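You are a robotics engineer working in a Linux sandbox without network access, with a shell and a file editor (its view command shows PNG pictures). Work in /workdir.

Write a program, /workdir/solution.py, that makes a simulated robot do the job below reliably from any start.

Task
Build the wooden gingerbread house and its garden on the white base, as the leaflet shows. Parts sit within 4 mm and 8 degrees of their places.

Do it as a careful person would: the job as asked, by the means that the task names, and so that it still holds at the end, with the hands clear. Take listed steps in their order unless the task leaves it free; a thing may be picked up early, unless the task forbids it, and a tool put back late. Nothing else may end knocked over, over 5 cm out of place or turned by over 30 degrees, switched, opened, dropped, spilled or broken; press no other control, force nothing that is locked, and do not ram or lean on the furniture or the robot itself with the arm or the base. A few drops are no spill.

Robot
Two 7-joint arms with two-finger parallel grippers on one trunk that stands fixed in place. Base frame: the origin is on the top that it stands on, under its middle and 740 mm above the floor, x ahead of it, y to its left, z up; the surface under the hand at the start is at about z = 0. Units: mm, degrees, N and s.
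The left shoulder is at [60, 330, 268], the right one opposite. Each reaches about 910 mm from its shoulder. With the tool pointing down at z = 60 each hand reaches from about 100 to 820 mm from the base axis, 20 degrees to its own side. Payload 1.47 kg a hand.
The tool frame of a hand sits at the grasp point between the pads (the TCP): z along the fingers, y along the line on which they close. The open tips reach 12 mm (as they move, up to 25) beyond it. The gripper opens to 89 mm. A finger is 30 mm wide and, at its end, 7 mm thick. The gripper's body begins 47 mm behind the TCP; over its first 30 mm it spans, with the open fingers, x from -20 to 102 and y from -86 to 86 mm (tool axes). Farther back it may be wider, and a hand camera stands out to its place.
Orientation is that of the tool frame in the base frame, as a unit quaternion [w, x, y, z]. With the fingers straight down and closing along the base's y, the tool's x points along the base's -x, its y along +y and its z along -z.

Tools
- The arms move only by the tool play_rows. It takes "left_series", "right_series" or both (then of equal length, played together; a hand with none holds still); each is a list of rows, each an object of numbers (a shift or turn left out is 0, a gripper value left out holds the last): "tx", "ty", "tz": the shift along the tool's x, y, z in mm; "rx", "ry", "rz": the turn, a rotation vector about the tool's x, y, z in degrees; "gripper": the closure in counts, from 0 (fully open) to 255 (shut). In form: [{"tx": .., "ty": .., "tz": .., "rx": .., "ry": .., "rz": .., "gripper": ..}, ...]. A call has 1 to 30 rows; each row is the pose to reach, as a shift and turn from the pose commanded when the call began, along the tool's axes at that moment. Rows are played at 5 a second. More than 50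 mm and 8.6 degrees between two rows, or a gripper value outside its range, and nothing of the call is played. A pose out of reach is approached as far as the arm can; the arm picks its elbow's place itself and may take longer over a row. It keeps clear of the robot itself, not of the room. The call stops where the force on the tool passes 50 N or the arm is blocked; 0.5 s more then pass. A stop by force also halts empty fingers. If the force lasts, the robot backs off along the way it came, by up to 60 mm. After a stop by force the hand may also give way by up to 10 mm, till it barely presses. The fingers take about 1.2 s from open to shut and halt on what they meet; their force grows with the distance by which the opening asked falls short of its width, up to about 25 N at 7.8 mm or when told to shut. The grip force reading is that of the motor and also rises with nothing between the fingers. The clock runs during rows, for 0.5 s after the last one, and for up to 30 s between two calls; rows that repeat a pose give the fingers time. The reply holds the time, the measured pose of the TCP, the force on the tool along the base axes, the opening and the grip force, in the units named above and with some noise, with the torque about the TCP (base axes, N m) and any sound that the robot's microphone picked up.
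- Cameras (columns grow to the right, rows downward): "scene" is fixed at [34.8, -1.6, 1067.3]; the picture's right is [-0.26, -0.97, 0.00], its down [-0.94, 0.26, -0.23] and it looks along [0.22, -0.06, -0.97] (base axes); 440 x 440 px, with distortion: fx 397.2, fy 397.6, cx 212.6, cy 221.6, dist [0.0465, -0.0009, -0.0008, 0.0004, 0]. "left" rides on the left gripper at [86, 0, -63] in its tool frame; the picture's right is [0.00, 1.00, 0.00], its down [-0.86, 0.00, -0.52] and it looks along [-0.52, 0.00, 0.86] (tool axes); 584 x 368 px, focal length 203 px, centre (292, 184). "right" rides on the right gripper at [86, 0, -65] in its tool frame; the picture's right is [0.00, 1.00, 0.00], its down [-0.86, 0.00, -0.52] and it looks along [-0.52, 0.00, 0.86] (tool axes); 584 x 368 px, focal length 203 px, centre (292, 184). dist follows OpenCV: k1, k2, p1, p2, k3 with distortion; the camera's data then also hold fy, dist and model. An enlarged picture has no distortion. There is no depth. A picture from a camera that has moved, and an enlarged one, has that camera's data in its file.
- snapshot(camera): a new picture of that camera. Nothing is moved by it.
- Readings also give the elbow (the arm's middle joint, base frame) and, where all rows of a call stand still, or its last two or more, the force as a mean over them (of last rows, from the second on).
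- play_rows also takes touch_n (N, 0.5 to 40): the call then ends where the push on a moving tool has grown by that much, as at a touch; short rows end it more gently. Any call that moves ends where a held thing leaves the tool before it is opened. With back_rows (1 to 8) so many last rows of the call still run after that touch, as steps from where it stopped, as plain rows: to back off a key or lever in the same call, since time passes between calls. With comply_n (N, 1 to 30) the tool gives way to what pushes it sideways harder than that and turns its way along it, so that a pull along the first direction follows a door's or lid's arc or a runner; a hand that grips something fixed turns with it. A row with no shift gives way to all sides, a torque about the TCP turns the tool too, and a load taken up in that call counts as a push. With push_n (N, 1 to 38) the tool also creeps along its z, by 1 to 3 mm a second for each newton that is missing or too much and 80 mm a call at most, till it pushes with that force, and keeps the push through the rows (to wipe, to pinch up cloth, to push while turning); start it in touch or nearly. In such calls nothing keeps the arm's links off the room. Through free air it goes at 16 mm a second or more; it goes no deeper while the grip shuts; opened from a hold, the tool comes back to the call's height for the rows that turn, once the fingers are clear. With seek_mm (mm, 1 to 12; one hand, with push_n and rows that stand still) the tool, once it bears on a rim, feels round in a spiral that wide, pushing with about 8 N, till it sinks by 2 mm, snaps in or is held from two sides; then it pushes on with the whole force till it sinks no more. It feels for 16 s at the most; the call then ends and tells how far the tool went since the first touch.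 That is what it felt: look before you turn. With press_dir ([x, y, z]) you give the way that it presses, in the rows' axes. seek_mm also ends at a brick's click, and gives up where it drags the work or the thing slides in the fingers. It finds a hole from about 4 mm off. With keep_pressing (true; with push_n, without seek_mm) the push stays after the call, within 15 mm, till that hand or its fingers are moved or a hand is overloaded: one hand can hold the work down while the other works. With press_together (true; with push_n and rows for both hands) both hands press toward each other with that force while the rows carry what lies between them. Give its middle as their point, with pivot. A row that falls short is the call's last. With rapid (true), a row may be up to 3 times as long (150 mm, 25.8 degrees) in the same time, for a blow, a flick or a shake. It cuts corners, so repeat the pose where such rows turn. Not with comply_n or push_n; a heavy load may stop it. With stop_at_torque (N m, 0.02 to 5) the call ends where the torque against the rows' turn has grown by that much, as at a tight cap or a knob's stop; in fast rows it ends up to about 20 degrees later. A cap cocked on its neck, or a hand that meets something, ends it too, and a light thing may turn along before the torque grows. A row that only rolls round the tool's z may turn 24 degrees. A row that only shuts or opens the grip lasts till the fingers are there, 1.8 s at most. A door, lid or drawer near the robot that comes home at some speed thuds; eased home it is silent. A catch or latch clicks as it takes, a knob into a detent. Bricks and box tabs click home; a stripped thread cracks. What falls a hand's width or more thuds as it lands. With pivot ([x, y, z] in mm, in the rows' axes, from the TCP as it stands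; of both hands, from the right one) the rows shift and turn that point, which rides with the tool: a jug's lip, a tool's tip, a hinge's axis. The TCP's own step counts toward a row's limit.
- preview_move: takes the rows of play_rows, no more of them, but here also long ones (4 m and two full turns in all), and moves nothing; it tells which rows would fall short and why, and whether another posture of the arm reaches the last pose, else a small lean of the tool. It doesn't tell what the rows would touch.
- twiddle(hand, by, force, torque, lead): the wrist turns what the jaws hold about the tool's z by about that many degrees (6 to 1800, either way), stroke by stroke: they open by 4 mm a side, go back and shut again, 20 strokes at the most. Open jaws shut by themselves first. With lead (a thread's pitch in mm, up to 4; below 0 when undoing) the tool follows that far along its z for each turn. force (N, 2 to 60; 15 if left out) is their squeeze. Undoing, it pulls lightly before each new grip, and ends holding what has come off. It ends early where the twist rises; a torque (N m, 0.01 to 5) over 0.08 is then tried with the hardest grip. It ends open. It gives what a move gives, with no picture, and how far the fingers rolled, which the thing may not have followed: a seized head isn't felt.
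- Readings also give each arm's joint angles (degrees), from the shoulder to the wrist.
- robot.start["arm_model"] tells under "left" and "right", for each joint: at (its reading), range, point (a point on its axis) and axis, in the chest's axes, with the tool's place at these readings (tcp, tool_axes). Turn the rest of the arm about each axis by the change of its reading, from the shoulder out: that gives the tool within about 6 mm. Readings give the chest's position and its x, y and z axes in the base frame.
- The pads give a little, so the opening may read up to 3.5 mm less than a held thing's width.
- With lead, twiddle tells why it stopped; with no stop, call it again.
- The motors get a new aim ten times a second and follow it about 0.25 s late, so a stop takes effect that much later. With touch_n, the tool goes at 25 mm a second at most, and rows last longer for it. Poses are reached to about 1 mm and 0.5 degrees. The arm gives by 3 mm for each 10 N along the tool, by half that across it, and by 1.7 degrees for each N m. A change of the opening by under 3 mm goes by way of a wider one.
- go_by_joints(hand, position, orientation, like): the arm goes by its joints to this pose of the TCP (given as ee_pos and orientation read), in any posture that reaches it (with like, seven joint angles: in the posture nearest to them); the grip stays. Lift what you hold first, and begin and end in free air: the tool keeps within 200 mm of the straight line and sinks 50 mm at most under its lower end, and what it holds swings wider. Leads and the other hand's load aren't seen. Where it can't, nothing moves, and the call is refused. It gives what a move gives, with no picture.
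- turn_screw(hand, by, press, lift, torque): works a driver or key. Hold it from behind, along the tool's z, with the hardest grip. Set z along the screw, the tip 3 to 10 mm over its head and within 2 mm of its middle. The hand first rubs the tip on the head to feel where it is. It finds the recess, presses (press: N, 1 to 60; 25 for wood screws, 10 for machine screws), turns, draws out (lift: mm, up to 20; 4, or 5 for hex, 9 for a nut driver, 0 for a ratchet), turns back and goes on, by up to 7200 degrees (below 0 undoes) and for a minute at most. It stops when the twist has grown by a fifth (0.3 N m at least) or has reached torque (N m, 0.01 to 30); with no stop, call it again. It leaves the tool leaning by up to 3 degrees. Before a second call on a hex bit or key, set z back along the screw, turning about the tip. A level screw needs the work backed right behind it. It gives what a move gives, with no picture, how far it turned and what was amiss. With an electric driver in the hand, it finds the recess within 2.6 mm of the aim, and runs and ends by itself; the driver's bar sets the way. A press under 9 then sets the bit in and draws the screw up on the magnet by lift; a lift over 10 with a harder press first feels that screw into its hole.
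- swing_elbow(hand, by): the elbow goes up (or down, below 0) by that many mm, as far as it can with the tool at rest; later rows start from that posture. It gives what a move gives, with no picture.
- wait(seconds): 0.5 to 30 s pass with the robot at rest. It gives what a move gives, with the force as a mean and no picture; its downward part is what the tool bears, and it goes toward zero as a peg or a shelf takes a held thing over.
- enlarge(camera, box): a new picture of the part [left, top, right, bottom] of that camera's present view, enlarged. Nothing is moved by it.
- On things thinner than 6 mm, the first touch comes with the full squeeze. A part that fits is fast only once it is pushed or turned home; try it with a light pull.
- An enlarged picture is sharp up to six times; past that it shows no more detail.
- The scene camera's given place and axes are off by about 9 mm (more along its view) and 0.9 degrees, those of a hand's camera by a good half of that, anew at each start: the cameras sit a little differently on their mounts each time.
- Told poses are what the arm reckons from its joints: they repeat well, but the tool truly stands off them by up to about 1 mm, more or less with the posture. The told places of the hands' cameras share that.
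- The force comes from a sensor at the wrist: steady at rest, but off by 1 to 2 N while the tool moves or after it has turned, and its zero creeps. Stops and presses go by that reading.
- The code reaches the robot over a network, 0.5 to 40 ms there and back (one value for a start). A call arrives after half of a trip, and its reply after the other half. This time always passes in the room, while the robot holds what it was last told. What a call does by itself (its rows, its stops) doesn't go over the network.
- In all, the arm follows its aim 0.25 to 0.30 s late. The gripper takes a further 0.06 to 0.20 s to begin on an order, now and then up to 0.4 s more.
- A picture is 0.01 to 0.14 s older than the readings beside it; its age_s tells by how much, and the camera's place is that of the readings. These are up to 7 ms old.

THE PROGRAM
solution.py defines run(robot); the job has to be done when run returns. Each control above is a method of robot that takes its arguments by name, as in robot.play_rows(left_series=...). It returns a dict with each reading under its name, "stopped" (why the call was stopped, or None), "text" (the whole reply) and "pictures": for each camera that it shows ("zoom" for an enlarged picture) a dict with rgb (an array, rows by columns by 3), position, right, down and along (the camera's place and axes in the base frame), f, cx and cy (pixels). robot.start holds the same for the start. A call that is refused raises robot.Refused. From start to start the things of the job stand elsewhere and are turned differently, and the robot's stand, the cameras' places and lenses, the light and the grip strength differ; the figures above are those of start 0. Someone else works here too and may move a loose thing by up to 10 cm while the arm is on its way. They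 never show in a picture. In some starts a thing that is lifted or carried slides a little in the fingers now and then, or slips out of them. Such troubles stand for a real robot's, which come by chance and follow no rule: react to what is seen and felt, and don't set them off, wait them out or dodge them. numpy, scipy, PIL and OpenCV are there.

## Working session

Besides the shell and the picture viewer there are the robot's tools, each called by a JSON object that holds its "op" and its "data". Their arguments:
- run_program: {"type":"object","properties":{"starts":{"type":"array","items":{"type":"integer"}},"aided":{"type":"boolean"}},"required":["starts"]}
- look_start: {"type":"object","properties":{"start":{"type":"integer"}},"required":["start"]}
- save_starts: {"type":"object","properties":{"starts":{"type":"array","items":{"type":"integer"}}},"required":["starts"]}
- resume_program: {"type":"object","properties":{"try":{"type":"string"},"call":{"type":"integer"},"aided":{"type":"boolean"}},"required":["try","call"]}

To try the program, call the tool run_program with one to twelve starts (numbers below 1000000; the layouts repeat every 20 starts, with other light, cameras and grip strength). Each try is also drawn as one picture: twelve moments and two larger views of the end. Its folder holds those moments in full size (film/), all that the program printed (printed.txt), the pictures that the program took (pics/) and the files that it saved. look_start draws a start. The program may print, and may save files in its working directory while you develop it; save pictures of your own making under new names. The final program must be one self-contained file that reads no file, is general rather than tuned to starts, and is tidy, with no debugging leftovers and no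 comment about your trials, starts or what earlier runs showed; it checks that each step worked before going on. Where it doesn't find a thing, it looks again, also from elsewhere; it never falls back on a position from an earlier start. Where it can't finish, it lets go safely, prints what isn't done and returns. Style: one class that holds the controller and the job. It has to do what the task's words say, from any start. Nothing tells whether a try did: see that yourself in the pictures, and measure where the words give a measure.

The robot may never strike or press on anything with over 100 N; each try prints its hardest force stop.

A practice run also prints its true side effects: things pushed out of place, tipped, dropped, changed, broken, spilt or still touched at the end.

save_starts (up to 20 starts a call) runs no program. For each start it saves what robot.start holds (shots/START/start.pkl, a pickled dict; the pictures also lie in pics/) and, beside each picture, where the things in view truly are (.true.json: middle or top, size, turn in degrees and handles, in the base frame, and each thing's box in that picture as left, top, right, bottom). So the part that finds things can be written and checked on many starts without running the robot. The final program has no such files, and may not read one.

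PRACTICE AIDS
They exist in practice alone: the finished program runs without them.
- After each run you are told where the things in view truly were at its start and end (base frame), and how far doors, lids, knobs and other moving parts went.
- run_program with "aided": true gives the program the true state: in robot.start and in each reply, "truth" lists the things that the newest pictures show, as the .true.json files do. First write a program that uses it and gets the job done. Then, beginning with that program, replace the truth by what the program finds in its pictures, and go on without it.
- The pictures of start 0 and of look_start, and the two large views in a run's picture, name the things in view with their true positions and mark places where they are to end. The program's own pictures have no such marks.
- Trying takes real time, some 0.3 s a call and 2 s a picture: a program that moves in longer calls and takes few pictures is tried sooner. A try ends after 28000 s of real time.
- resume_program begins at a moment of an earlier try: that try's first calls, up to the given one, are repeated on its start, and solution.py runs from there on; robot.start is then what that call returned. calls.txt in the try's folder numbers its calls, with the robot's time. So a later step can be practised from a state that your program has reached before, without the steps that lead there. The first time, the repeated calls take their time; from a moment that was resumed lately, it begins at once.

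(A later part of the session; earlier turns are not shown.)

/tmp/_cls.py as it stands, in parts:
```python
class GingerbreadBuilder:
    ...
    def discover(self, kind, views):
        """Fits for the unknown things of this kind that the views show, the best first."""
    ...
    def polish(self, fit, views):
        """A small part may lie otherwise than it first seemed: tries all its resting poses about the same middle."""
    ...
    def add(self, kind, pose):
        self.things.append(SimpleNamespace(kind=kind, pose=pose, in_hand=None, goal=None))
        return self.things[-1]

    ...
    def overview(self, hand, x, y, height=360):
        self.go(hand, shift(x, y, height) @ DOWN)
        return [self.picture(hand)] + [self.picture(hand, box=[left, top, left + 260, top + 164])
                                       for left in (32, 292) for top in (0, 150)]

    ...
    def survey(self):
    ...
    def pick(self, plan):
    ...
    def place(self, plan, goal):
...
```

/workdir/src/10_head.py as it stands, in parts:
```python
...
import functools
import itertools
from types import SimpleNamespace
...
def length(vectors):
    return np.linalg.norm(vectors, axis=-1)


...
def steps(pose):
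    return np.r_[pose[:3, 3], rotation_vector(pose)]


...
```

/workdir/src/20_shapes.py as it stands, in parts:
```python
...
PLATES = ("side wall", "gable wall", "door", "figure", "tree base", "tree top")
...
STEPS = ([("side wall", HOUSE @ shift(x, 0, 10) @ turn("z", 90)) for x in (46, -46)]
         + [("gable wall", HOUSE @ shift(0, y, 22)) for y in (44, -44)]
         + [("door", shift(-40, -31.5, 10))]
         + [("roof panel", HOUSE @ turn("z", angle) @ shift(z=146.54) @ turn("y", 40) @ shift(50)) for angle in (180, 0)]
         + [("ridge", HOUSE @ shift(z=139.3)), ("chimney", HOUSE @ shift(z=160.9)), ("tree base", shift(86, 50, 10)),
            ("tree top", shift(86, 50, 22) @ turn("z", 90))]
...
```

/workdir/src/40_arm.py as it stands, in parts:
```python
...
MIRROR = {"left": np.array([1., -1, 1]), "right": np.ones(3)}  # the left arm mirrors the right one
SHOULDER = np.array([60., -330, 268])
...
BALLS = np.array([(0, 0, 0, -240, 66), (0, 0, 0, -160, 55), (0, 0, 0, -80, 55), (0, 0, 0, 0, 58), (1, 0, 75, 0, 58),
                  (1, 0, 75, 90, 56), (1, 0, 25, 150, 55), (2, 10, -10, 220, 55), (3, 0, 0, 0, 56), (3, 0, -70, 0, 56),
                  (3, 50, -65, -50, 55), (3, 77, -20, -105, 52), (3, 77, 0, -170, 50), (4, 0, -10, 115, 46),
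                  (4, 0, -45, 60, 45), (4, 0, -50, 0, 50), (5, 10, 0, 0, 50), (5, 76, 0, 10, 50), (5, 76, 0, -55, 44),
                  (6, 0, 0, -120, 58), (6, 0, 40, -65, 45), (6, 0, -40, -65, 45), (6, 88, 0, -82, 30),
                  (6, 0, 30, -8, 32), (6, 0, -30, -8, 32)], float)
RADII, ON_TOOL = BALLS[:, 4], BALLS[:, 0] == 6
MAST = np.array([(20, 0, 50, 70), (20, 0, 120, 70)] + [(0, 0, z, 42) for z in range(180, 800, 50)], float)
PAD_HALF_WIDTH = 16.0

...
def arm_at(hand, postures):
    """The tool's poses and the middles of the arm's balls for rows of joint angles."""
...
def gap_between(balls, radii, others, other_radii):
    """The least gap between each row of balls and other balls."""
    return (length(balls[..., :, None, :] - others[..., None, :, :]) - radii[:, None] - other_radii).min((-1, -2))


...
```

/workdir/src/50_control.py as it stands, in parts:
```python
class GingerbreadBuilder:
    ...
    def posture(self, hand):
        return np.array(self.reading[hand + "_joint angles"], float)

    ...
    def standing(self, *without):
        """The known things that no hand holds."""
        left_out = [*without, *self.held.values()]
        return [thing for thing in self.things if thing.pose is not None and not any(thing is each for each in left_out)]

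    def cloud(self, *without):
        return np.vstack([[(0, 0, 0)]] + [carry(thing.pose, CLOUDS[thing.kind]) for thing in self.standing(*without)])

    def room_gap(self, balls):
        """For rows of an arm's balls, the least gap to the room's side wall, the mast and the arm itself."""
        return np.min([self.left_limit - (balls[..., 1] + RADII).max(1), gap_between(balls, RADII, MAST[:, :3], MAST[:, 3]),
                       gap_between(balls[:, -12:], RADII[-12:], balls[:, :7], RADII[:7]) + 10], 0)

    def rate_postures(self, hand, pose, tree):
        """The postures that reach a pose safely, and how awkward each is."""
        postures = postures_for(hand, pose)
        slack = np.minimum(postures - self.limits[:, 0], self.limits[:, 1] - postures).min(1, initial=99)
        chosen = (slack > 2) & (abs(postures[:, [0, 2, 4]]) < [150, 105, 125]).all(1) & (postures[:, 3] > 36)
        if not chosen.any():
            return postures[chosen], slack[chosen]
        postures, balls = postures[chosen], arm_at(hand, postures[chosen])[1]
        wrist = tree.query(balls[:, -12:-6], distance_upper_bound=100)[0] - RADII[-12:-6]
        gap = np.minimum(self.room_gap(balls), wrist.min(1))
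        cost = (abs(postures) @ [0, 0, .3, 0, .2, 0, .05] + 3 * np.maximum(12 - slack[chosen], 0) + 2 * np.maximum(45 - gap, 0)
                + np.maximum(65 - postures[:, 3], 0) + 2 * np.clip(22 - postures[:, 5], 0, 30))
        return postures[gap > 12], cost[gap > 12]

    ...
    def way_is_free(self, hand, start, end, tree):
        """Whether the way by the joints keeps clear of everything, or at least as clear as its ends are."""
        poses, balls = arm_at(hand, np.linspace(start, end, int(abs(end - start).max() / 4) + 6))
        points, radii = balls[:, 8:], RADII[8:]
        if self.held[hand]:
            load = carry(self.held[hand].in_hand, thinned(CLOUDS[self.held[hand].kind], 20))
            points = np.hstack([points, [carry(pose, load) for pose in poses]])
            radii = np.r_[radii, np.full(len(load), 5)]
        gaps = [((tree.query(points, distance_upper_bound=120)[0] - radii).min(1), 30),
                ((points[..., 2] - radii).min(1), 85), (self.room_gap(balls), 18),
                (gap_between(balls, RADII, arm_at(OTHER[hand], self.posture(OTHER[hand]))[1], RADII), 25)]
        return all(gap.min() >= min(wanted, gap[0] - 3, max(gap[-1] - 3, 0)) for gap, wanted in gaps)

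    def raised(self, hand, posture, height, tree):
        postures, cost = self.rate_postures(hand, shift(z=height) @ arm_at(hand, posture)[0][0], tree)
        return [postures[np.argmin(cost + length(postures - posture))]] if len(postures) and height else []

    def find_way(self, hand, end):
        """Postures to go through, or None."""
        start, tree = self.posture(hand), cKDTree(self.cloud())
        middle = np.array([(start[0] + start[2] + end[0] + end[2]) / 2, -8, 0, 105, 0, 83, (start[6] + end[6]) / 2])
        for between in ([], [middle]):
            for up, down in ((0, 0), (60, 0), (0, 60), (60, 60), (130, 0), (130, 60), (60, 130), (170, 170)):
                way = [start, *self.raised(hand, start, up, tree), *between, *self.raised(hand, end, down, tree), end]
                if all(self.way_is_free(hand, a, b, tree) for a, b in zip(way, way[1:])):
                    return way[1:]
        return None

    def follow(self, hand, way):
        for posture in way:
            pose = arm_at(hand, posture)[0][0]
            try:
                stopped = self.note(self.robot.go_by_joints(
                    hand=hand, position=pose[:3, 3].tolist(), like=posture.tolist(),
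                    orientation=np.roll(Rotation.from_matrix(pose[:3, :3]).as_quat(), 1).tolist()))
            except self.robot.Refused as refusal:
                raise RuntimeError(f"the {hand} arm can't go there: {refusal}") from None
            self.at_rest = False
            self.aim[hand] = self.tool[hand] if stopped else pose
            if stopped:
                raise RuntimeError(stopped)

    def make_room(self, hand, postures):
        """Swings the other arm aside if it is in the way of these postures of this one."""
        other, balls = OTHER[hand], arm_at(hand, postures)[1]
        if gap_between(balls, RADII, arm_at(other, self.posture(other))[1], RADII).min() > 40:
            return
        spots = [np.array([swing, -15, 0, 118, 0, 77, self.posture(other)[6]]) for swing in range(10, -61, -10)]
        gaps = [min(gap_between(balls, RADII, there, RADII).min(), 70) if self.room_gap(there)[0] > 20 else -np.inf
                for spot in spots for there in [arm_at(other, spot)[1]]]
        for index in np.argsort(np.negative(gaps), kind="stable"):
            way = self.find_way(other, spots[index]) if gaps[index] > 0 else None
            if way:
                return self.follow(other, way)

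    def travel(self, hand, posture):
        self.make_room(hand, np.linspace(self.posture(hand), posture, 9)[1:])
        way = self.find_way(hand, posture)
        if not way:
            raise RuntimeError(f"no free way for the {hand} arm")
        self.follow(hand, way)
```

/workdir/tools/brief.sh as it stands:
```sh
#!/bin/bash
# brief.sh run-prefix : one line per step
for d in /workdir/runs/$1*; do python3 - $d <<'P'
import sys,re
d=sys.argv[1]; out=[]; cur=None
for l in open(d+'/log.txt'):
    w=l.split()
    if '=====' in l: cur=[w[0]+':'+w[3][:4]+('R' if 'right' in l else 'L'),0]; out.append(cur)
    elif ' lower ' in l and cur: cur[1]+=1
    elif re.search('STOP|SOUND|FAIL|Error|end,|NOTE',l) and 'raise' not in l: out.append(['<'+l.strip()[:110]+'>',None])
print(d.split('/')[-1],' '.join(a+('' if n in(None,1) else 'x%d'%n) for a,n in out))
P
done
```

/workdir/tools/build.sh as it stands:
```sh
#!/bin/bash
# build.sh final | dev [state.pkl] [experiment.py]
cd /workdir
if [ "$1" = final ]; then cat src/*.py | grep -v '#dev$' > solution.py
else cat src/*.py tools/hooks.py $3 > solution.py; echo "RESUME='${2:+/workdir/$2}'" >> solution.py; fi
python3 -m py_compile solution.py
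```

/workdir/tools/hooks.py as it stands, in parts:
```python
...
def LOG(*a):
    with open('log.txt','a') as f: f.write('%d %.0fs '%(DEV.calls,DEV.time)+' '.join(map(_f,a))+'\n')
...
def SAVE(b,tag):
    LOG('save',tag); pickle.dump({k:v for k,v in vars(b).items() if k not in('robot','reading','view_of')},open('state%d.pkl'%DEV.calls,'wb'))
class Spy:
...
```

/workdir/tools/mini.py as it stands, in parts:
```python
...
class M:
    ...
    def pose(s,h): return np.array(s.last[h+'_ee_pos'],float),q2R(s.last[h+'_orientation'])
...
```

```bash
cd /workdir; python3 - <<'E'
s=open('src/50_control.py').read()
a=s.index('    def find_way'); b=s.index('    def follow')
s=s[:a]+'''    def find_way(self, hand, end):
        """The shortest free chain of postures that leads to this one, or None."""
        start, tree = self.posture(hand), cKDTree(self.cloud())
        middle = np.array([(start[0] + start[2] + end[0] + end[2]) / 2, -8, 0, 105, 0, 83, (start[6] + end[6]) / 2])
        stops = [start, end, middle, *(middle + np.random.default_rng(0).normal(size=(24, 7)) * (30, 15, 15, 15, 20, 30, 50))]
        stops += [stop for each in (start, end) for height in (60, 130, 200) for stop in self.raised(hand, each, height, tree)]
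        ways, reached = [(0, [0])], set()
        while ways:
            cost, way = heapq.heappop(ways)
            if way[-1] in reached or way[1:] and not self.way_is_free(hand, stops[way[-2]], stops[way[-1]], tree):
                continue
            if way[-1] == 1:
                return [stops[index] for index in way[1:]]
            reached.add(way[-1])
            for index, stop in enumerate(stops):
                heapq.heappush(ways, (cost + 20 + length(stop - stops[way[-1]]), way + [index]))
        return None

'''+s[b:]
a=s.index('        spots = [np.array([swing'); b=s.index('    def travel')
s=s[:a]+'''        spots = [np.array([swing, shoulder, 0, elbow, 0, nod, self.posture(other)[6]])
                 for shoulder, elbow, nod in ((-15, 118, 77), (-35, 118, 25), (-55, 125, 40)) for swing in range(10, -61, -10)]
        gaps = [min(gap_between(balls, RADII, there, RADII).min(), 70) if self.room_gap(other, there)[0] > 20 else -np.inf
                for spot in spots for there in [arm_at(other, spot)[1]]]
        for index in np.argsort(np.negative(gaps), kind="stable"):
            way = self.find_way(other, spots[index]) if gaps[index] > 0 else None
            if way:
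                return self.follow(other, way)

'''+s[b:]
s=s.replace('''    def room_gap(self, balls):
        """For rows of an arm's balls, the least gap to the room's side wall, the mast and the arm itself."""
        return np.min([self.left_limit - (balls[..., 1] + RADII).max(1), gap_between(balls, RADII, MAST[:, :3], MAST[:, 3]),
''','''    def room_gap(self, hand, balls):
        """For rows of an arm's balls, the least gap to the room's side wall, the robot's trunk and the arm itself."""
        return np.min([self.left_limit - (balls[..., 1] + RADII).max(1),
                       gap_between(balls * MIRROR[hand], RADII, TRUNK[:, :3], TRUNK[:, 3]),
''').replace('self.room_gap(balls)','self.room_gap(hand, balls)')
s=s.replace('''        points, radii = balls[:, 8:], RADII[8:]
''','''        track, points, radii = poses[:, :3, 3], balls[:, 8:], RADII[8:]
        if length(track - np.linspace(track[0], track[-1], len(track))).max() > 185 or track[:, 2].min() < track[[0, -1], 2].min() - 40:
            return False
''')
open('src/50_control.py','w').write(s)
s=open('src/40_arm.py').read()
s=s.replace("PAD_HALF_WIDTH = 16.0","TRUNK = np.vstack([MAST, np.c_[(BALLS[:4, 1:4] + SHOULDER) * MIRROR[\"left\"], RADII[:4]]])  # as the right arm meets it\nPAD_HALF_WIDTH = 16.0")
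open('src/40_arm.py','w').write(s)
s=open('src/10_head.py').read().replace("import itertools","import heapq\nimport itertools"); open('src/10_head.py','w').write(s)
s=open('tools/hooks.py').read()
s=s.replace("pickle.dump({k:v for k,v in vars(b).items() if k not in('robot','reading','view_of')}","pickle.dump(dict({k:v for k,v in vars(b).items() if k not in('robot','view_of')},reading={k:v for k,v in b.reading.items() if k!='pictures'})")
open('tools/hooks.py','w').write(s)
E
cat > /tmp/exp.py <<'E'
def experiment(b):
    b.survey()
    for kind,goal in STEPS:
        for attempt in range(3):
            SAVE(b,"step")
            plans=[b.plan(part,b.base.pose@goal) for part in b.standing() if part.kind==kind and part.goal is None]
            if not any(plans): LOG('FAIL no plan',kind); break
            plan=min(filter(None,plans),key=lambda each: each.cost); h=plan.hand; p0=plan.part.pose[:3,3].copy()
            LOG("=====",kind,plan.hand,plan.cost,steps(plan.grasp))
            try:
                b.pick(plan); b.place(plan,goal); break
            except RuntimeError as e:
                LOG('FAIL',str(e)[:60])
                if "isn't where" in str(e) and kind in str(e) and kind not in PLATES:
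                    plan.part.pose=None; vs=b.overview(h,max(p0[0],300),p0[1],300); f=b.polish(b.discover(kind,vs)[0],vs); plan.part.pose=f.pose
                    LOG('NOTE refound',f.score,f.pose[:3,3]-p0)
                elif 'left the tool' in str(e):
                    LOG('NOTE slip at',(b.tool[h]@plan.part.in_hand)[:3,3]-p0); SAVE(b,'slip'); return
                else: SAVE(b,'fail'); raise
E
tools/build.sh dev "" /tmp/exp.py
```

```text
(no output)
```

{"op": "run_program", "data": {"starts": [41,44,45,47,48,49,52,54,55,56,58,59]}}

```text
start 41: the program ran to its end; ended at 1028 s after 774 calls; force stops 0; side effects: house post is still touched; picture: runs/024_start41/film.png
truly, at the start (base frame, mm): snow base middle [295.0, -77.0, 11.0], turned 0.0 degrees; side wall middle [313.0, 234.0, 54.0], turned -90.0 degrees; side wall middle [245.0, 234.0, 54.0], turned -90.0 degrees; gable wall middle [449.0, 235.0, 72.0], turned -90.0 degrees; gable wall middle [381.0, 235.0, 72.0], turned -90.0 degrees; roof panel middle [282.0, -290.0, 33.0], turned -92.0 degrees; roof panel middle [496.0, -435.0, 22.0], turned 63.0 degrees; icing ridge middle [167.0, -455.0, 25.0], turned 98.0 degrees; chimney middle [337.0, -459.0, 26.0], turned 13.0 degrees; toy door middle [246.0, 97.0, 42.0], turned -90.0 degrees; tree base middle [382.0, 98.0, 43.0], turned -90.0 degrees; tree top middle [450.0, 98.0, 51.0], turned -90.0 degrees; cookie figure middle [314.0, 97.0, 50.0], turned -90.0 degrees; candy post middle [443.0, -202.0, 8.0], turned 9.0 degrees; candy post middle [291.0, -504.0, 30.0], turned -74.0 degrees; gingerbread house leaflet middle [614.0, -102.0, 133.0], turned -89.0 degrees
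truly, at the end (base frame, mm): snow base middle [295.0, -77.0, 11.0], turned 0.0 degrees; side wall middle [210.0, -51.0, 54.0], turned -90.0 degrees; side wall middle [302.0, -52.0, 54.0], turned -90.0 degrees; gable wall middle [256.0, -96.0, 84.0], turned 180.0 degrees; gable wall middle [257.0, -8.0, 84.0], turned 180.0 degrees; roof panel middle [209.0, -51.0, 124.0], turned 180.0 degrees; roof panel middle [303.0, -52.0, 124.0], turned 180.0 degrees; icing ridge middle [256.0, -50.0, 158.0], turned 180.0 degrees; chimney middle [257.0, -50.0, 177.0], turned 90.0 degrees; toy door middle [255.0, -108.0, 42.0], turned 0.0 degrees; tree base middle [382.0, -27.0, 43.0], turned -180.0 degrees; tree top middle [382.0, -27.0, 63.0], turned -90.0 degrees; cookie figure middle [314.0, 97.0, 50.0], turned -90.0 degrees; candy post middle [302.0, -153.0, 52.0], turned 85.0 degrees; candy post middle [207.0, -150.0, 40.0], turned -148.0 degrees; roof board middle [350.0, -361.0, 11.0], turned -92.0 degrees
ce(plan,goal); break
                  ~~~~~~~^^^^^^^^^^^
  File "solution.py", line 1176, in place
    raise RuntimeError(f"the {part.kind} doesn't go in")
RuntimeError: the candy post doesn't go in

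start 44: the program ran to its end; ended at 678 s after 522 calls; force stops 0; side effects: none; picture: runs/024_start44/film.png
truly, at the start (base frame, mm): snow base middle [284.0, 24.0, 11.0], turned 0.0 degrees; side wall middle [320.0, 367.0, 54.0], turned -92.0 degrees; side wall middle [252.0, 368.0, 54.0], turned -92.0 degrees; gable wall middle [456.0, 363.0, 72.0], turned -92.0 degrees; gable wall middle [388.0, 365.0, 72.0], turned -92.0 degrees; roof panel middle [180.0, -191.0, 19.0], turned 33.0 degrees; roof panel middle [450.0, -398.0, 22.0], turned 103.0 degrees; icing ridge middle [509.0, -250.0, 27.0], turned -91.0 degrees; chimney middle [196.0, -324.0, 16.0], turned -179.0 degrees; toy door middle [248.0, 231.0, 42.0], turned -92.0 degrees; tree base middle [384.0, 228.0, 43.0], turned -92.0 degrees; tree top middle [452.0, 226.0, 51.0], turned -92.0 degrees; cookie figure middle [316.0, 230.0, 50.0], turned -92.0 degrees; candy post middle [486.0, -93.0, 30.0], turned -108.0 degrees; candy post middle [444.0, -73.0, 30.0], turned 151.0 degrees; gingerbread house leaflet middle [630.0, 30.0, 133.0], turned -90.0 degrees
truly, at the end (base frame, mm): snow base middle [284.0, 24.0, 11.0], turned 0.0 degrees; side wall middle [198.0, 49.0, 54.0], turned 90.0 degrees; side wall middle [290.0, 49.0, 54.0], turned -90.0 degrees; gable wall middle [244.0, 94.0, 84.0], turned 0.0 degrees; gable wall middle [245.0, 5.0, 84.0], turned -180.0 degrees; roof panel middle [198.0, 49.0, 124.0], turned 0.0 degrees; roof panel middle [291.0, 50.0, 124.0], turned -180.0 degrees; icing ridge middle [244.0, 50.0, 158.0], turned 0.0 degrees; chimney middle [245.0, 50.0, 177.0], turned -179.0 degrees; toy door middle [244.0, -8.0, 42.0], turned 0.0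 degrees; tree base middle [370.0, 75.0, 43.0], turned 180.0 degrees; tree top middle [370.0, 75.0, 63.0], turned -89.0 degrees; cookie figure middle [362.0, -34.0, 50.0], turned -180.0 degrees; candy post middle [291.0, -50.0, 40.0], turned -71.0 degrees; candy post middle [195.0, -50.0, 40.0], turned 118.0 degrees; roof board middle [355.0, -260.0, 11.0], turned -90.0 degrees

start 45: the program ran to its end; ended at 374 s after 269 calls; force stops 0; side effects: house roof is still touched; picture: runs/024_start45/film.png
truly, at the start (base frame, mm): snow base middle [313.0, 64.0, 11.0], turned 2.0 degrees; side wall middle [321.0, 372.0, 54.0], turned -90.0 degrees; side wall middle [253.0, 372.0, 54.0], turned -90.0 degrees; gable wall middle [457.0, 372.0, 72.0], turned -90.0 degrees; gable wall middle [389.0, 372.0, 72.0], turned -90.0 degrees; roof panel middle [132.0, -168.0, 18.0], turned -106.0 degrees; roof panel middle [408.0, -185.0, 33.0], turned -83.0 degrees; icing ridge middle [335.0, -352.0, 29.0], turned -14.0 degrees; chimney middle [447.0, -306.0, 26.0], turned 103.0 degrees; toy door middle [253.0, 235.0, 42.0], turned -90.0 degrees; tree base middle [389.0, 235.0, 43.0], turned -90.0 degrees; tree top middle [457.0, 235.0, 51.0], turned -90.0 degrees; cookie figure middle [321.0, 235.0, 50.0], turned -90.0 degrees; candy post middle [406.0, -108.0, 30.0], turned -151.0 degrees; candy post middle [278.0, -75.0, 30.0], turned 86.0 degrees; gingerbread house leaflet middle [629.0, 22.0, 133.0], turned -89.0 degrees
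truly, at the end (base frame, mm): snow base middle [313.0, 64.0, 11.0], turned 2.0 degrees; side wall middle [227.0, 86.0, 54.0], turned -88.0 degrees; side wall middle [319.0, 89.0, 54.0], turned -88.0 degrees; gable wall middle [272.0, 132.0, 84.0], turned -178.0 degrees; gable wall middle [275.0, 43.0, 84.0], turned -178.0 degrees; roof panel middle [132.0, -168.0, 63.0], turned -106.0 degrees; roof panel middle [227.0, 86.0, 124.0], turned -178.0 degrees; icing ridge middle [335.0, -352.0, 29.0], turned -14.0 degrees; chimney middle [447.0, -306.0, 26.0], turned 103.0 degrees; toy door middle [274.0, 31.0, 42.0], turned 2.0 degrees; tree base middle [389.0, 235.0, 43.0], turned -90.0 degrees; tree top middle [457.0, 235.0, 51.0], turned -90.0 degrees; cookie figure middle [321.0, 235.0, 50.0], turned -90.0 degrees; candy post middle [406.0, -108.0, 30.0], turned -151.0 degrees; candy post middle [278.0, -75.0, 30.0], turned 86.0 degrees; roof board middle [347.0, -262.0, 11.0], turned -83.0 degrees
 File "solution.py", line 863, in follow
    raise RuntimeError(f"the {hand} arm can't go there: {refusal}") from None
RuntimeError: the right arm can't go there: it found no way there; nothing moved

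start 47: the program ran to its end; ended at 413 s after 298 calls; force stops 0; side effects: supper napkin is still touched; picture: runs/024_start47/film.png
truly, at the start (base frame, mm): snow base middle [237.0, -26.0, 11.0], turned -17.0 degrees; side wall middle [292.0, 318.0, 54.0], turned -90.0 degrees; side wall middle [224.0, 318.0, 54.0], turned -90.0 degrees; gable wall middle [428.0, 318.0, 72.0], turned -90.0 degrees; gable wall middle [360.0, 318.0, 72.0], turned -90.0 degrees; roof panel middle [235.0, -242.0, 33.0], turned -90.0 degrees; roof panel middle [375.0, -242.0, 33.0], turned -90.0 degrees; icing ridge middle [433.0, -446.0, 23.0], turned 116.0 degrees; chimney middle [258.0, -473.0, 11.0], turned -156.0 degrees; toy door middle [223.0, 181.0, 42.0], turned -90.0 degrees; tree base middle [359.0, 181.0, 43.0], turned -90.0 degrees; tree top middle [427.0, 181.0, 51.0], turned -90.0 degrees; cookie figure middle [291.0, 181.0, 50.0], turned -90.0 degrees; candy post middle [257.0, -395.0, 40.0], turned -13.0 degrees; wall board middle [326.0, 266.0, 11.0], turned -90.0 degrees; gingerbread house leaflet middle [580.0, -20.0, 133.0], turned -90.0 degrees
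truly, at the end (base frame, mm): snow base middle [237.0, -26.0, 11.0], turned -17.0 degrees; side wall middle [162.0, 23.0, 54.0], turned 73.0 degrees; side wall middle [250.0, -4.0, 54.0], turned -107.0 degrees; gable wall middle [218.0, 52.0, 84.0], turned 163.0 degrees; gable wall middle [193.0, -33.0, 84.0], turned 163.0 degrees; roof panel middle [161.0, 24.0, 124.0], turned -17.0 degrees; roof panel middle [250.0, -4.0, 124.0], turned -17.0 degrees; icing ridge middle [433.0, -446.0, 23.0], turned 116.0 degrees; chimney middle [313.0, -470.0, 11.0], turned -168.0 degrees; toy door middle [189.0, -45.0, 42.0], turned -17.0 degrees; tree base middle [359.0, 181.0, 43.0], turned -90.0 degrees; tree top middle [427.0, 181.0, 51.0], turned -90.0 degrees; cookie figure middle [291.0, 181.0, 50.0], turned -90.0 degrees; candy post middle [257.0, -395.0, 40.0], turned -13.0 degrees; candy post middle [152.0, -474.0, 30.0], turned -31.0 degrees; napkin middle [293.0, -623.0, 18.0], its own corners [[325.0, -535.0, 1.0], [372.0, -634.0, 1.0], [279.0, -741.0, 1.0], [210.0, -677.0, 1.0]], 28% lying open
al); break
    ~~~~~~^^^^^^
  File "solution.py", line 1114, in pick
    raise RuntimeError(f"the fingers didn't get hold of the {part.kind}")
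RuntimeError: the fingers didn't get hold of the chimney

start 48: the program ran to its end; ended at 323 s after 238 calls; force stops 0; side effects: house roof is still touched; picture: runs/024_start48/film.png
truly, at the start (base frame, mm): snow base middle [280.0, -101.0, 11.0], turned -175.0 degrees; side wall middle [324.0, 259.0, 54.0], turned -86.0 degrees; side wall middle [257.0, 255.0, 54.0], turned -86.0 degrees; gable wall middle [460.0, 268.0, 72.0], turned -86.0 degrees; gable wall middle [392.0, 263.0, 72.0], turned -86.0 degrees; roof panel middle [285.0, -292.0, 33.0], turned -90.0 degrees; roof panel middle [425.0, -292.0, 33.0], turned -90.0 degrees; icing ridge middle [321.0, -499.0, 28.0], turned 12.0 degrees; chimney middle [527.0, -405.0, 11.0], turned 116.0 degrees; toy door middle [265.0, 118.0, 42.0], turned -86.0 degrees; tree base middle [401.0, 127.0, 43.0], turned -86.0 degrees; tree top middle [469.0, 131.0, 51.0], turned -86.0 degrees; cookie figure middle [333.0, 122.0, 50.0], turned -86.0 degrees; candy post middle [225.0, -369.0, 40.0], turned 89.0 degrees; candy post middle [490.0, -497.0, 30.0], turned 34.0 degrees; gingerbread house leaflet middle [630.0, -70.0, 133.0], turned -90.0 degrees
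truly, at the end (base frame, mm): snow base middle [280.0, -101.0, 11.0], turned -175.0 degrees; side wall middle [368.0, -117.0, 54.0], turned -84.0 degrees; side wall middle [277.0, -126.0, 54.0], turned -85.0 degrees; gable wall middle [327.0, -165.0, 84.0], turned -175.0 degrees; gable wall middle [318.0, -77.0, 84.0], turned -175.0 degrees; roof panel middle [285.0, -291.0, 207.0], turned -90.0 degrees; roof panel middle [425.0, -292.0, 33.0], turned -90.0 degrees; icing ridge middle [321.0, -499.0, 28.0], turned 12.0 degrees; chimney middle [527.0, -405.0, 11.0], turned 116.0 degrees; toy door middle [317.0, -65.0, 42.0], turned -174.0 degrees; tree base middle [401.0, 127.0, 43.0], turned -86.0 degrees; tree top middle [469.0, 131.0, 51.0], turned -86.0 degrees; cookie figure middle [333.0, 122.0, 50.0], turned -86.0 degrees; candy post middle [225.0, -369.0, 40.0], turned 89.0 degrees; candy post middle [490.0, -497.0, 30.0], turned 34.0 degrees; roof board middle [355.0, -360.0, 11.0], turned -90.0 degrees
  File "solution.py", line 863, in follow
    raise RuntimeError(f"the {hand} arm can't go there: {refusal}") from None
RuntimeError: the left arm can't go there: it found no way there; nothing moved

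start 49: the program ran to its end; ended at 547 s after 459 calls; force stops 0; side effects: house chimney is still touched; picture: runs/024_start49/film.png
truly, at the start (base frame, mm): snow base middle [355.0, 130.0, 11.0], turned -90.0 degrees; side wall middle [323.0, 454.0, 54.0], turned -89.0 degrees; side wall middle [255.0, 454.0, 54.0], turned -89.0 degrees; gable wall middle [459.0, 456.0, 72.0], turned -89.0 degrees; gable wall middle [391.0, 455.0, 72.0], turned -89.0 degrees; roof panel middle [180.0, -149.0, 19.0], turned -21.0 degrees; roof panel middle [425.0, -92.0, 33.0], turned -90.0 degrees; icing ridge middle [400.0, -185.0, 29.0], turned -90.0 degrees; chimney middle [183.0, -275.0, 11.0], turned 58.0 degrees; toy door middle [257.0, 317.0, 42.0], turned -89.0 degrees; tree base middle [393.0, 318.0, 43.0], turned -89.0 degrees; tree top middle [461.0, 319.0, 51.0], turned -89.0 degrees; cookie figure middle [325.0, 318.0, 50.0], turned -89.0 degrees; candy post middle [207.0, 70.0, 30.0], turned 100.0 degrees; candy post middle [244.0, -316.0, 30.0], turned 104.0 degrees; gingerbread house leaflet middle [627.0, 144.0, 133.0], turned -91.0 degrees
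truly, at the end (base frame, mm): snow base middle [355.0, 130.0, 11.0], turned -90.0 degrees; side wall middle [380.0, 217.0, 54.0], turned 180.0 degrees; side wall middle [380.0, 125.0, 54.0], turned 180.0 degrees; gable wall middle [336.0, 171.0, 84.0], turned -90.0 degrees; gable wall middle [424.0, 171.0, 84.0], turned 90.0 degrees; roof panel middle [380.0, 124.0, 124.0], turned 90.0 degrees; roof panel middle [380.0, 218.0, 124.0], turned -90.0 degrees; icing ridge middle [379.0, 171.0, 158.0], turned -90.0 degrees; chimney middle [376.0, 169.0, 194.0], turned 90.0 degrees; toy door middle [257.0, 317.0, 42.0], turned -89.0 degrees; tree base middle [393.0, 318.0, 43.0], turned -89.0 degrees; tree top middle [461.0, 319.0, 51.0], turned -89.0 degrees; cookie figure middle [325.0, 318.0, 50.0], turned -89.0 degrees; candy post middle [207.0, 70.0, 30.0], turned 100.0 degrees; candy post middle [244.0, -316.0, 30.0], turned 104.0 degrees; gingerbread house leaflet middle [627.0, 144.0, 133.0], turned -91.0 degrees
place(plan,goal); break
                  ~~~~~~~^^^^^^^^^^^
  File "solution.py", line 1176, in place
    raise RuntimeError(f"the {part.kind} doesn't go in")
RuntimeError: the chimney doesn't go in

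start 52: the program ran to its end; ended at 330 s after 240 calls; force stops 0; side effects: none; picture: runs/024_start52/film.png
truly, at the start (base frame, mm): snow base middle [363.0, -63.0, 11.0], turned -92.0 degrees; side wall middle [321.0, 272.0, 54.0], turned -90.0 degrees; side wall middle [253.0, 272.0, 54.0], turned -90.0 degrees; gable wall middle [457.0, 272.0, 72.0], turned -90.0 degrees; gable wall middle [389.0, 272.0, 72.0], turned -90.0 degrees; roof panel middle [285.0, -292.0, 33.0], turned -90.0 degrees; roof panel middle [425.0, -292.0, 33.0], turned -90.0 degrees; icing ridge middle [168.0, -491.0, 23.0], turned -32.0 degrees; chimney middle [447.0, -521.0, 11.0], turned -3.0 degrees; toy door middle [253.0, 135.0, 42.0], turned -90.0 degrees; tree base middle [389.0, 135.0, 43.0], turned -90.0 degrees; tree top middle [457.0, 135.0, 51.0], turned -90.0 degrees; cookie figure middle [321.0, 135.0, 50.0], turned -90.0 degrees; candy post middle [203.0, -165.0, 30.0], turned 111.0 degrees; candy post middle [191.0, -389.0, 30.0], turned 60.0 degrees; gingerbread house leaflet middle [624.0, -103.0, 133.0], turned -92.0 degrees
truly, at the end (base frame, mm): snow base middle [363.0, -63.0, 11.0], turned -92.0 degrees; side wall middle [391.0, 23.0, 54.0], turned -1.0 degrees; side wall middle [388.0, -69.0, 54.0], turned -1.0 degrees; gable wall middle [434.0, -24.0, 84.0], turned -92.0 degrees; gable wall middle [346.0, -22.0, 84.0], turned -91.0 degrees; roof panel middle [287.0, -302.0, 33.0], turned -96.0 degrees; roof panel middle [425.0, -292.0, 33.0], turned -90.0 degrees; icing ridge middle [168.0, -491.0, 23.0], turned -32.0 degrees; chimney middle [447.0, -521.0, 11.0], turned -3.0 degrees; toy door middle [332.0, -21.0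, 42.0], turned -92.0 degrees; tree base middle [389.0, 135.0, 43.0], turned -90.0 degrees; tree top middle [457.0, 135.0, 51.0], turned -90.0 degrees; cookie figure middle [321.0, 135.0, 50.0], turned -90.0 degrees; candy post middle [203.0, -165.0, 30.0], turned 111.0 degrees; candy post middle [191.0, -389.0, 30.0], turned 60.0 degrees; roof board middle [355.0, -360.0, 11.0], turned -90.0 degrees

start 54: the program ran to its end; ended at 8 s after 14 calls; force stops 0; side effects: none; picture: runs/024_start54/film.png
truly, at the start (base frame, mm): snow base middle [374.0, 199.0, 11.0], turned -1.0 degrees; side wall middle [301.0, 540.0, 54.0], turned -80.0 degrees; side wall middle [234.0, 528.0, 54.0], turned -80.0 degrees; gable wall middle [434.0, 565.0, 72.0], turned -80.0 degrees; gable wall middle [367.0, 552.0, 72.0], turned -80.0 degrees; roof panel middle [157.0, -128.0, 18.0], turned -55.0 degrees; roof panel middle [425.0, 8.0, 33.0], turned -90.0 degrees; icing ridge middle [165.0, 113.0, 19.0], turned 19.0 degrees; chimney middle [429.0, -236.0, 16.0], turned 107.0 degrees; toy door middle [259.0, 393.0, 42.0], turned -80.0 degrees; tree base middle [392.0, 418.0, 43.0], turned -80.0 degrees; tree top middle [459.0, 430.0, 51.0], turned -80.0 degrees; cookie figure middle [325.0, 405.0, 50.0], turned -80.0 degrees; candy post middle [519.0, -50.0, 30.0], turned 69.0 degrees; candy post middle [325.0, -129.0, 40.0], turned 176.0 degrees; wall board middle [343.0, 495.0, 11.0], turned -80.0 degrees
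truly, at the end (base frame, mm): snow base middle [374.0, 199.0, 11.0], turned -1.0 degrees; side wall middle [301.0, 540.0, 54.0], turned -80.0 degrees; side wall middle [234.0, 528.0, 54.0], turned -80.0 degrees; gable wall middle [434.0, 565.0, 72.0], turned -80.0 degrees; gable wall middle [367.0, 552.0, 72.0], turned -80.0 degrees; roof panel middle [157.0, -128.0, 18.0], turned -55.0 degrees; roof panel middle [425.0, 8.0, 33.0], turned -90.0 degrees; icing ridge middle [165.0, 113.0, 19.0], turned 19.0 degrees; chimney middle [429.0, -236.0, 16.0], turned 107.0 degrees; toy door middle [259.0, 393.0, 42.0], turned -80.0 degrees; tree base middle [392.0, 418.0, 43.0], turned -80.0 degrees; tree top middle [459.0, 430.0, 51.0], turned -80.0 degrees; cookie figure middle [325.0, 405.0, 50.0], turned -80.0 degrees; candy post middle [519.0, -50.0, 30.0], turned 69.0 degrees; candy post middle [325.0, -129.0, 40.0], turned 176.0 degrees; wall board middle [343.0, 495.0, 11.0], turned -80.0 degrees
calibrate("right")
    ~~~~~~~~~~~~~~^^^^^^^^^
  File "solution.py", line 980, in calibrate
    raise RuntimeError("the views of the base don't agree")
RuntimeError: the views of the base don't agree

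start 55: the program ran to its end; ended at 273 s after 205 calls; force stops 0; side effects: none; picture: runs/024_start55/film.png
truly, at the start (base frame, mm): snow base middle [304.0, -69.0, 11.0], turned -16.0 degrees; side wall middle [269.0, 274.0, 54.0], turned -88.0 degrees; side wall middle [201.0, 271.0, 54.0], turned -88.0 degrees; gable wall middle [405.0, 279.0, 72.0], turned -88.0 degrees; gable wall middle [337.0, 277.0, 72.0], turned -88.0 degrees; roof panel middle [242.0, -310.0, 33.0], turned -89.0 degrees; roof panel middle [382.0, -306.0, 33.0], turned -89.0 degrees; icing ridge middle [354.0, -530.0, 23.0], turned 84.0 degrees; chimney middle [196.0, -498.0, 26.0], turned 48.0 degrees; toy door middle [207.0, 134.0, 42.0], turned -88.0 degrees; tree base middle [343.0, 140.0, 43.0], turned -88.0 degrees; tree top middle [410.0, 143.0, 51.0], turned -88.0 degrees; cookie figure middle [275.0, 137.0, 50.0], turned -88.0 degrees; candy post middle [113.0, -79.0, 30.0], turned 156.0 degrees; gingerbread house leaflet middle [580.0, -112.0, 133.0], turned -89.0 degrees; wall board middle [305.0, 223.0, 11.0], turned -88.0 degrees
truly, at the end (base frame, mm): snow base middle [304.0, -69.0, 11.0], turned -16.0 degrees; side wall middle [316.0, -47.0, 54.0], turned -106.0 degrees; side wall middle [228.0, -22.0, 54.0], turned -106.0 degrees; gable wall middle [284.0, 8.0, 84.0], turned 164.0 degrees; gable wall middle [261.0, -77.0, 84.0], turned 164.0 degrees; roof panel middle [242.0, -310.0, 33.0], turned -89.0 degrees; roof panel middle [382.0, -306.0, 33.0], turned -89.0 degrees; icing ridge middle [354.0, -530.0, 23.0], turned 84.0 degrees; chimney middle [196.0, -498.0, 26.0], turned 48.0 degrees; toy door middle [133.0, 432.0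, 4.0], turned 112.0 degrees; tree base middle [343.0, 140.0, 43.0], turned -88.0 degrees; tree top middle [410.0, 143.0, 51.0], turned -88.0 degrees; cookie figure middle [275.0, 137.0, 50.0], turned -88.0 degrees; candy post middle [113.0, -79.0, 30.0], turned 156.0 degrees; candy post middle [123.0, -418.0, 30.0], turned 83.0 degrees; wall board middle [305.0, 223.0, 11.0], turned -88.0 degrees

start 56: the program ran to its end; ended at 299 s after 219 calls; force stops 0; side effects: none; picture: runs/024_start56/film.png
truly, at the start (base frame, mm): snow base middle [266.0, 75.0, 11.0], turned -94.0 degrees; side wall middle [279.0, 416.0, 54.0], turned -94.0 degrees; side wall middle [211.0, 420.0, 54.0], turned -94.0 degrees; gable wall middle [415.0, 407.0, 72.0], turned -94.0 degrees; gable wall middle [347.0, 411.0, 72.0], turned -94.0 degrees; roof panel middle [106.0, -175.0, 18.0], turned -24.0 degrees; roof panel middle [375.0, -142.0, 33.0], turned -90.0 degrees; icing ridge middle [350.0, -234.0, 29.0], turned -90.0 degrees; toy door middle [203.0, 283.0, 42.0], turned -94.0 degrees; tree base middle [338.0, 275.0, 43.0], turned -94.0 degrees; tree top middle [406.0, 270.0, 51.0], turned -94.0 degrees; cookie figure middle [270.0, 279.0, 50.0], turned -94.0 degrees; candy post middle [257.0, -187.0, 40.0], turned 74.0 degrees; candy post middle [254.0, -281.0, 40.0], turned 70.0 degrees; gingerbread house leaflet middle [580.0, 80.0, 133.0], turned -90.0 degrees; wall board middle [310.0, 362.0, 11.0], turned -94.0 degrees
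truly, at the end (base frame, mm): snow base middle [266.0, 75.0, 11.0], turned -94.0 degrees; side wall middle [297.0, 158.0, 54.0], turned 176.0 degrees; side wall middle [291.0, 67.0, 54.0], turned 176.0 degrees; gable wall middle [250.0, 115.0, 84.0], turned -94.0 degrees; gable wall middle [338.0, 109.0, 84.0], turned 86.0 degrees; roof panel middle [106.0, -175.0, 18.0], turned -24.0 degrees; roof panel middle [298.0, 159.0, 124.0], turned -94.0 degrees; icing ridge middle [350.0, -234.0, 29.0], turned -90.0 degrees; chimney middle [328.0, -370.0, 11.0], turned -173.0 degrees; toy door middle [203.0, 283.0, 42.0], turned -94.0 degrees; tree base middle [338.0, 275.0, 43.0], turned -94.0 degrees; tree top middle [406.0, 270.0, 51.0], turned -94.0 degrees; cookie figure middle [270.0, 279.0, 50.0], turned -94.0 degrees; candy post middle [257.0, -187.0, 40.0], turned 74.0 degrees; candy post middle [254.0, -281.0, 40.0], turned 70.0 degrees; wall board middle [310.0, 362.0, 11.0], turned -94.0 degrees
elf.travel(hand, posture)
    ~~~~~~~~~~~^^^^^^^^^^^^^^^
  File "solution.py", line 887, in travel
    raise RuntimeError(f"no free way for the {hand} arm")
RuntimeError: no free way for the left arm

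start 58: the program ran to its end; ended at 144 s after 102 calls; force stops 0; side effects: none; picture: runs/024_start58/film.png
truly, at the start (base frame, mm): snow base middle [265.0, 15.0, 11.0], turned 174.0 degrees; side wall middle [323.0, 350.0, 54.0], turned -85.0 degrees; side wall middle [255.0, 343.0, 54.0], turned -85.0 degrees; gable wall middle [458.0, 362.0, 72.0], turned -85.0 degrees; gable wall middle [391.0, 356.0, 72.0], turned -85.0 degrees; roof panel middle [288.0, -194.0, 33.0], turned -89.0 degrees; roof panel middle [500.0, -339.0, 23.0], turned 158.0 degrees; icing ridge middle [314.0, -355.0, 29.0], turned -3.0 degrees; chimney middle [513.0, -236.0, 16.0], turned 176.0 degrees; toy door middle [268.0, 207.0, 42.0], turned -85.0 degrees; tree base middle [403.0, 220.0, 43.0], turned -85.0 degrees; tree top middle [471.0, 226.0, 51.0], turned -85.0 degrees; cookie figure middle [336.0, 213.0, 50.0], turned -85.0 degrees; candy post middle [378.0, -127.0, 15.0], turned -66.0 degrees; candy post middle [187.0, -335.0, 30.0], turned 19.0 degrees; wall board middle [362.0, 301.0, 11.0], turned -85.0 degrees
truly, at the end (base frame, mm): snow base middle [265.0, 15.0, 11.0], turned 174.0 degrees; side wall middle [323.0, 350.0, 54.0], turned -84.0 degrees; side wall middle [256.0, -9.0, 54.0], turned -96.0 degrees; gable wall middle [458.0, 362.0, 72.0], turned -85.0 degrees; gable wall middle [391.0, 356.0, 72.0], turned -85.0 degrees; roof panel middle [288.0, -194.0, 33.0], turned -89.0 degrees; roof panel middle [500.0, -339.0, 23.0], turned 158.0 degrees; icing ridge middle [314.0, -355.0, 29.0], turned -3.0 degrees; chimney middle [513.0, -236.0, 16.0], turned 176.0 degrees; toy door middle [268.0, 207.0, 42.0], turned -85.0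 degrees; tree base middle [403.0, 220.0, 43.0], turned -85.0 degrees; tree top middle [471.0, 226.0, 51.0], turned -85.0 degrees; cookie figure middle [336.0, 213.0, 50.0], turned -85.0 degrees; candy post middle [378.0, -127.0, 15.0], turned -66.0 degrees; candy post middle [187.0, -335.0, 30.0], turned 19.0 degrees; wall board middle [362.0, 301.0, 11.0], turned -85.0 degrees

start 59: the program ran to its end; ended at 714 s after 553 calls; force stops 0; side effects: none; picture: runs/024_start59/film.png
truly, at the start (base frame, mm): snow base middle [306.0, 21.0, 11.0], turned 5.0 degrees; side wall middle [308.0, 357.0, 54.0], turned -83.0 degrees; side wall middle [241.0, 349.0, 54.0], turned -83.0 degrees; gable wall middle [443.0, 375.0, 72.0], turned -83.0 degrees; gable wall middle [375.0, 366.0, 72.0], turned -83.0 degrees; roof panel middle [304.0, -182.0, 33.0], turned -91.0 degrees; roof panel middle [444.0, -186.0, 33.0], turned -91.0 degrees; icing ridge middle [495.0, -394.0, 27.0], turned 9.0 degrees; chimney middle [315.0, -372.0, 26.0], turned -77.0 degrees; toy door middle [258.0, 213.0, 42.0], turned -83.0 degrees; tree base middle [393.0, 230.0, 43.0], turned -83.0 degrees; tree top middle [460.0, 239.0, 51.0], turned -83.0 degrees; cookie figure middle [325.0, 222.0, 50.0], turned -83.0 degrees; candy post middle [434.0, -343.0, 40.0], turned 135.0 degrees; candy post middle [164.0, -216.0, 30.0], turned -129.0 degrees; wall board middle [348.0, 310.0, 11.0], turned -83.0 degrees
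truly, at the end (base frame, mm): snow base middle [306.0, 21.0, 11.0], turned 5.0 degrees; side wall middle [218.0, 38.0, 54.0], turned 95.0 degrees; side wall middle [309.0, 46.0, 54.0], turned -85.0 degrees; gable wall middle [268.0, -2.0, 84.0], turned -175.0 degrees; gable wall middle [260.0, 86.0, 84.0], turned 5.0 degrees; roof panel middle [310.0, 46.0, 124.0], turned 5.0 degrees; roof panel middle [217.0, 38.0, 124.0], turned -175.0 degrees; icing ridge middle [264.0, 43.0, 158.0], turned -175.0 degrees; chimney middle [264.0, 43.0, 177.0], turned 5.0 degrees; toy door middle [269.0, -14.0, 42.0], turned 5.0 degrees; tree base middle [387.0, 79.0, 43.0], turned -175.0 degrees; tree top middle [387.0, 79.0, 63.0], turned -85.0 degrees; cookie figure middle [389.0, -29.0, 50.0], turned 5.0 degrees; candy post middle [321.0, -52.0, 40.0], turned 38.0 degrees; candy post middle [225.0, -61.0, 40.0], turned 125.0 degrees; gingerbread house leaflet middle [632.0, 26.0, 133.0], turned -90.0 degrees
```

```bash
cd /workdir; tools/brief.sh 024 | sed 's/<[0-9]* [0-9]*s STOP[^>]*left the tool[^>]*>//'
```

```text
024_start41 53:sideR 86:sideR 117:gablR 150:gablR 182:doorR 216:roofR 249:roofR 282:ridgR 314:chimR 346:treeLx51 538:treeL 569:candRx2 601:candRx35 <774 1028s FAIL the candy post doesn't go in> <RuntimeError: the candy post doesn't go in> <774 1028s end, real 2014 s>
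024_start44 53:sideL 85:sideL 118:gablL 151:gablL 184:doorR 219:roofL 251:roofR 283:ridgR 317:chimLx2 350:treeLx5 394:treeR 426:candL 458:candL 489:figuR <522 678s end, real 1287 s>
024_start45 53:sideL 85:sideL 117:gablL 150:gablL 183:doorR 219:roofL 251:roofLx0 <269 370s FAIL the right arm can't go there: it found no way there; nothing> <RuntimeError: the right arm can't go there: it found no way there; nothing moved> <269 370s end, real 686 s>
024_start47 54:sideR 88:sideR 120:gablL 154:gablL 187:doorR 221:roofR 254:roofL <287 391s FAIL no plan ridge> 287:chimRx0 <298 413s FAIL the fingers didn't get hold of the chimney> <RuntimeError: the fingers didn't get hold of the chimney> <298 413s end, real 788 s>
024_start48 53:sideRx2 87:sideRx2 119:gablL 153:gablR 187:doorR 219:roofLx0 <238 323s FAIL the left arm can't go there: it found no way there; nothing> <RuntimeError: the left arm can't go there: it found no way there; nothing moved> <238 323s end, real 615 s>
024_start49 53:sideL 85:sideL 118:gablL 151:gablL <184 244s FAIL no plan door> 184:roofL 216:roofL 249:ridgL 280:chimRx30 <459 547s FAIL the chimney doesn't go in> <RuntimeError: the chimney doesn't go in> <459 547s end, real 1174 s>
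024_start52 54:sideR 87:sideR 119:gablL 153:gablL 186:doorR 221:roofLx0  <240 330s FAIL stopped (left hand): the held thing left the tool; the comma> <240 330s NOTE slip at [7.31 8.32 105.89]> <240 330s end, real 616 s>
024_start54 <RuntimeError: the views of the base don't agree> <14 8s end, real 26 s>
024_start55 53:sideRx2 86:sideR 120:gablL 154:gablL 187:doorRx0  <205 273s SOUND ['heard: thud'] ['heard', 'stopped (right hand)']> <205 273s FAIL stopped (right hand): the held thing left the tool; the comm> <205 273s NOTE slip at [-2.01 50.58 502.71]> <205 273s end, real 487 s>
024_start56 53:sideL 85:sideLx2 119:gablL 152:gablL <185 248s FAIL no plan door> 185:roofL 218:roofLx0 <219 299s FAIL no free way for the left arm> <RuntimeError: no free way for the left arm> <219 299s end, real 589 s>
024_start58 53:sideRx2 86:sideRx0  <102 144s FAIL stopped (right hand): the held thing left the tool; the comm> <102 144s NOTE slip at [-1.20 11.96 41.14]> <102 144s end, real 300 s>
024_start59 53:sideR 86:sideL 119:gablL 152:gablL 185:doorR 220:roofR 253:roofL 286:ridgRx0 <290 392s FAIL the ridge isn't where it was> <297 395s NOTE refound 0.81 [26.70 -72.59 -7.19]> 297:ridgR 329:chimR 361:treeRx7 423:treeR 455:candL 487:candR 520:figuL <553 714s end, real 1332 s>
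```

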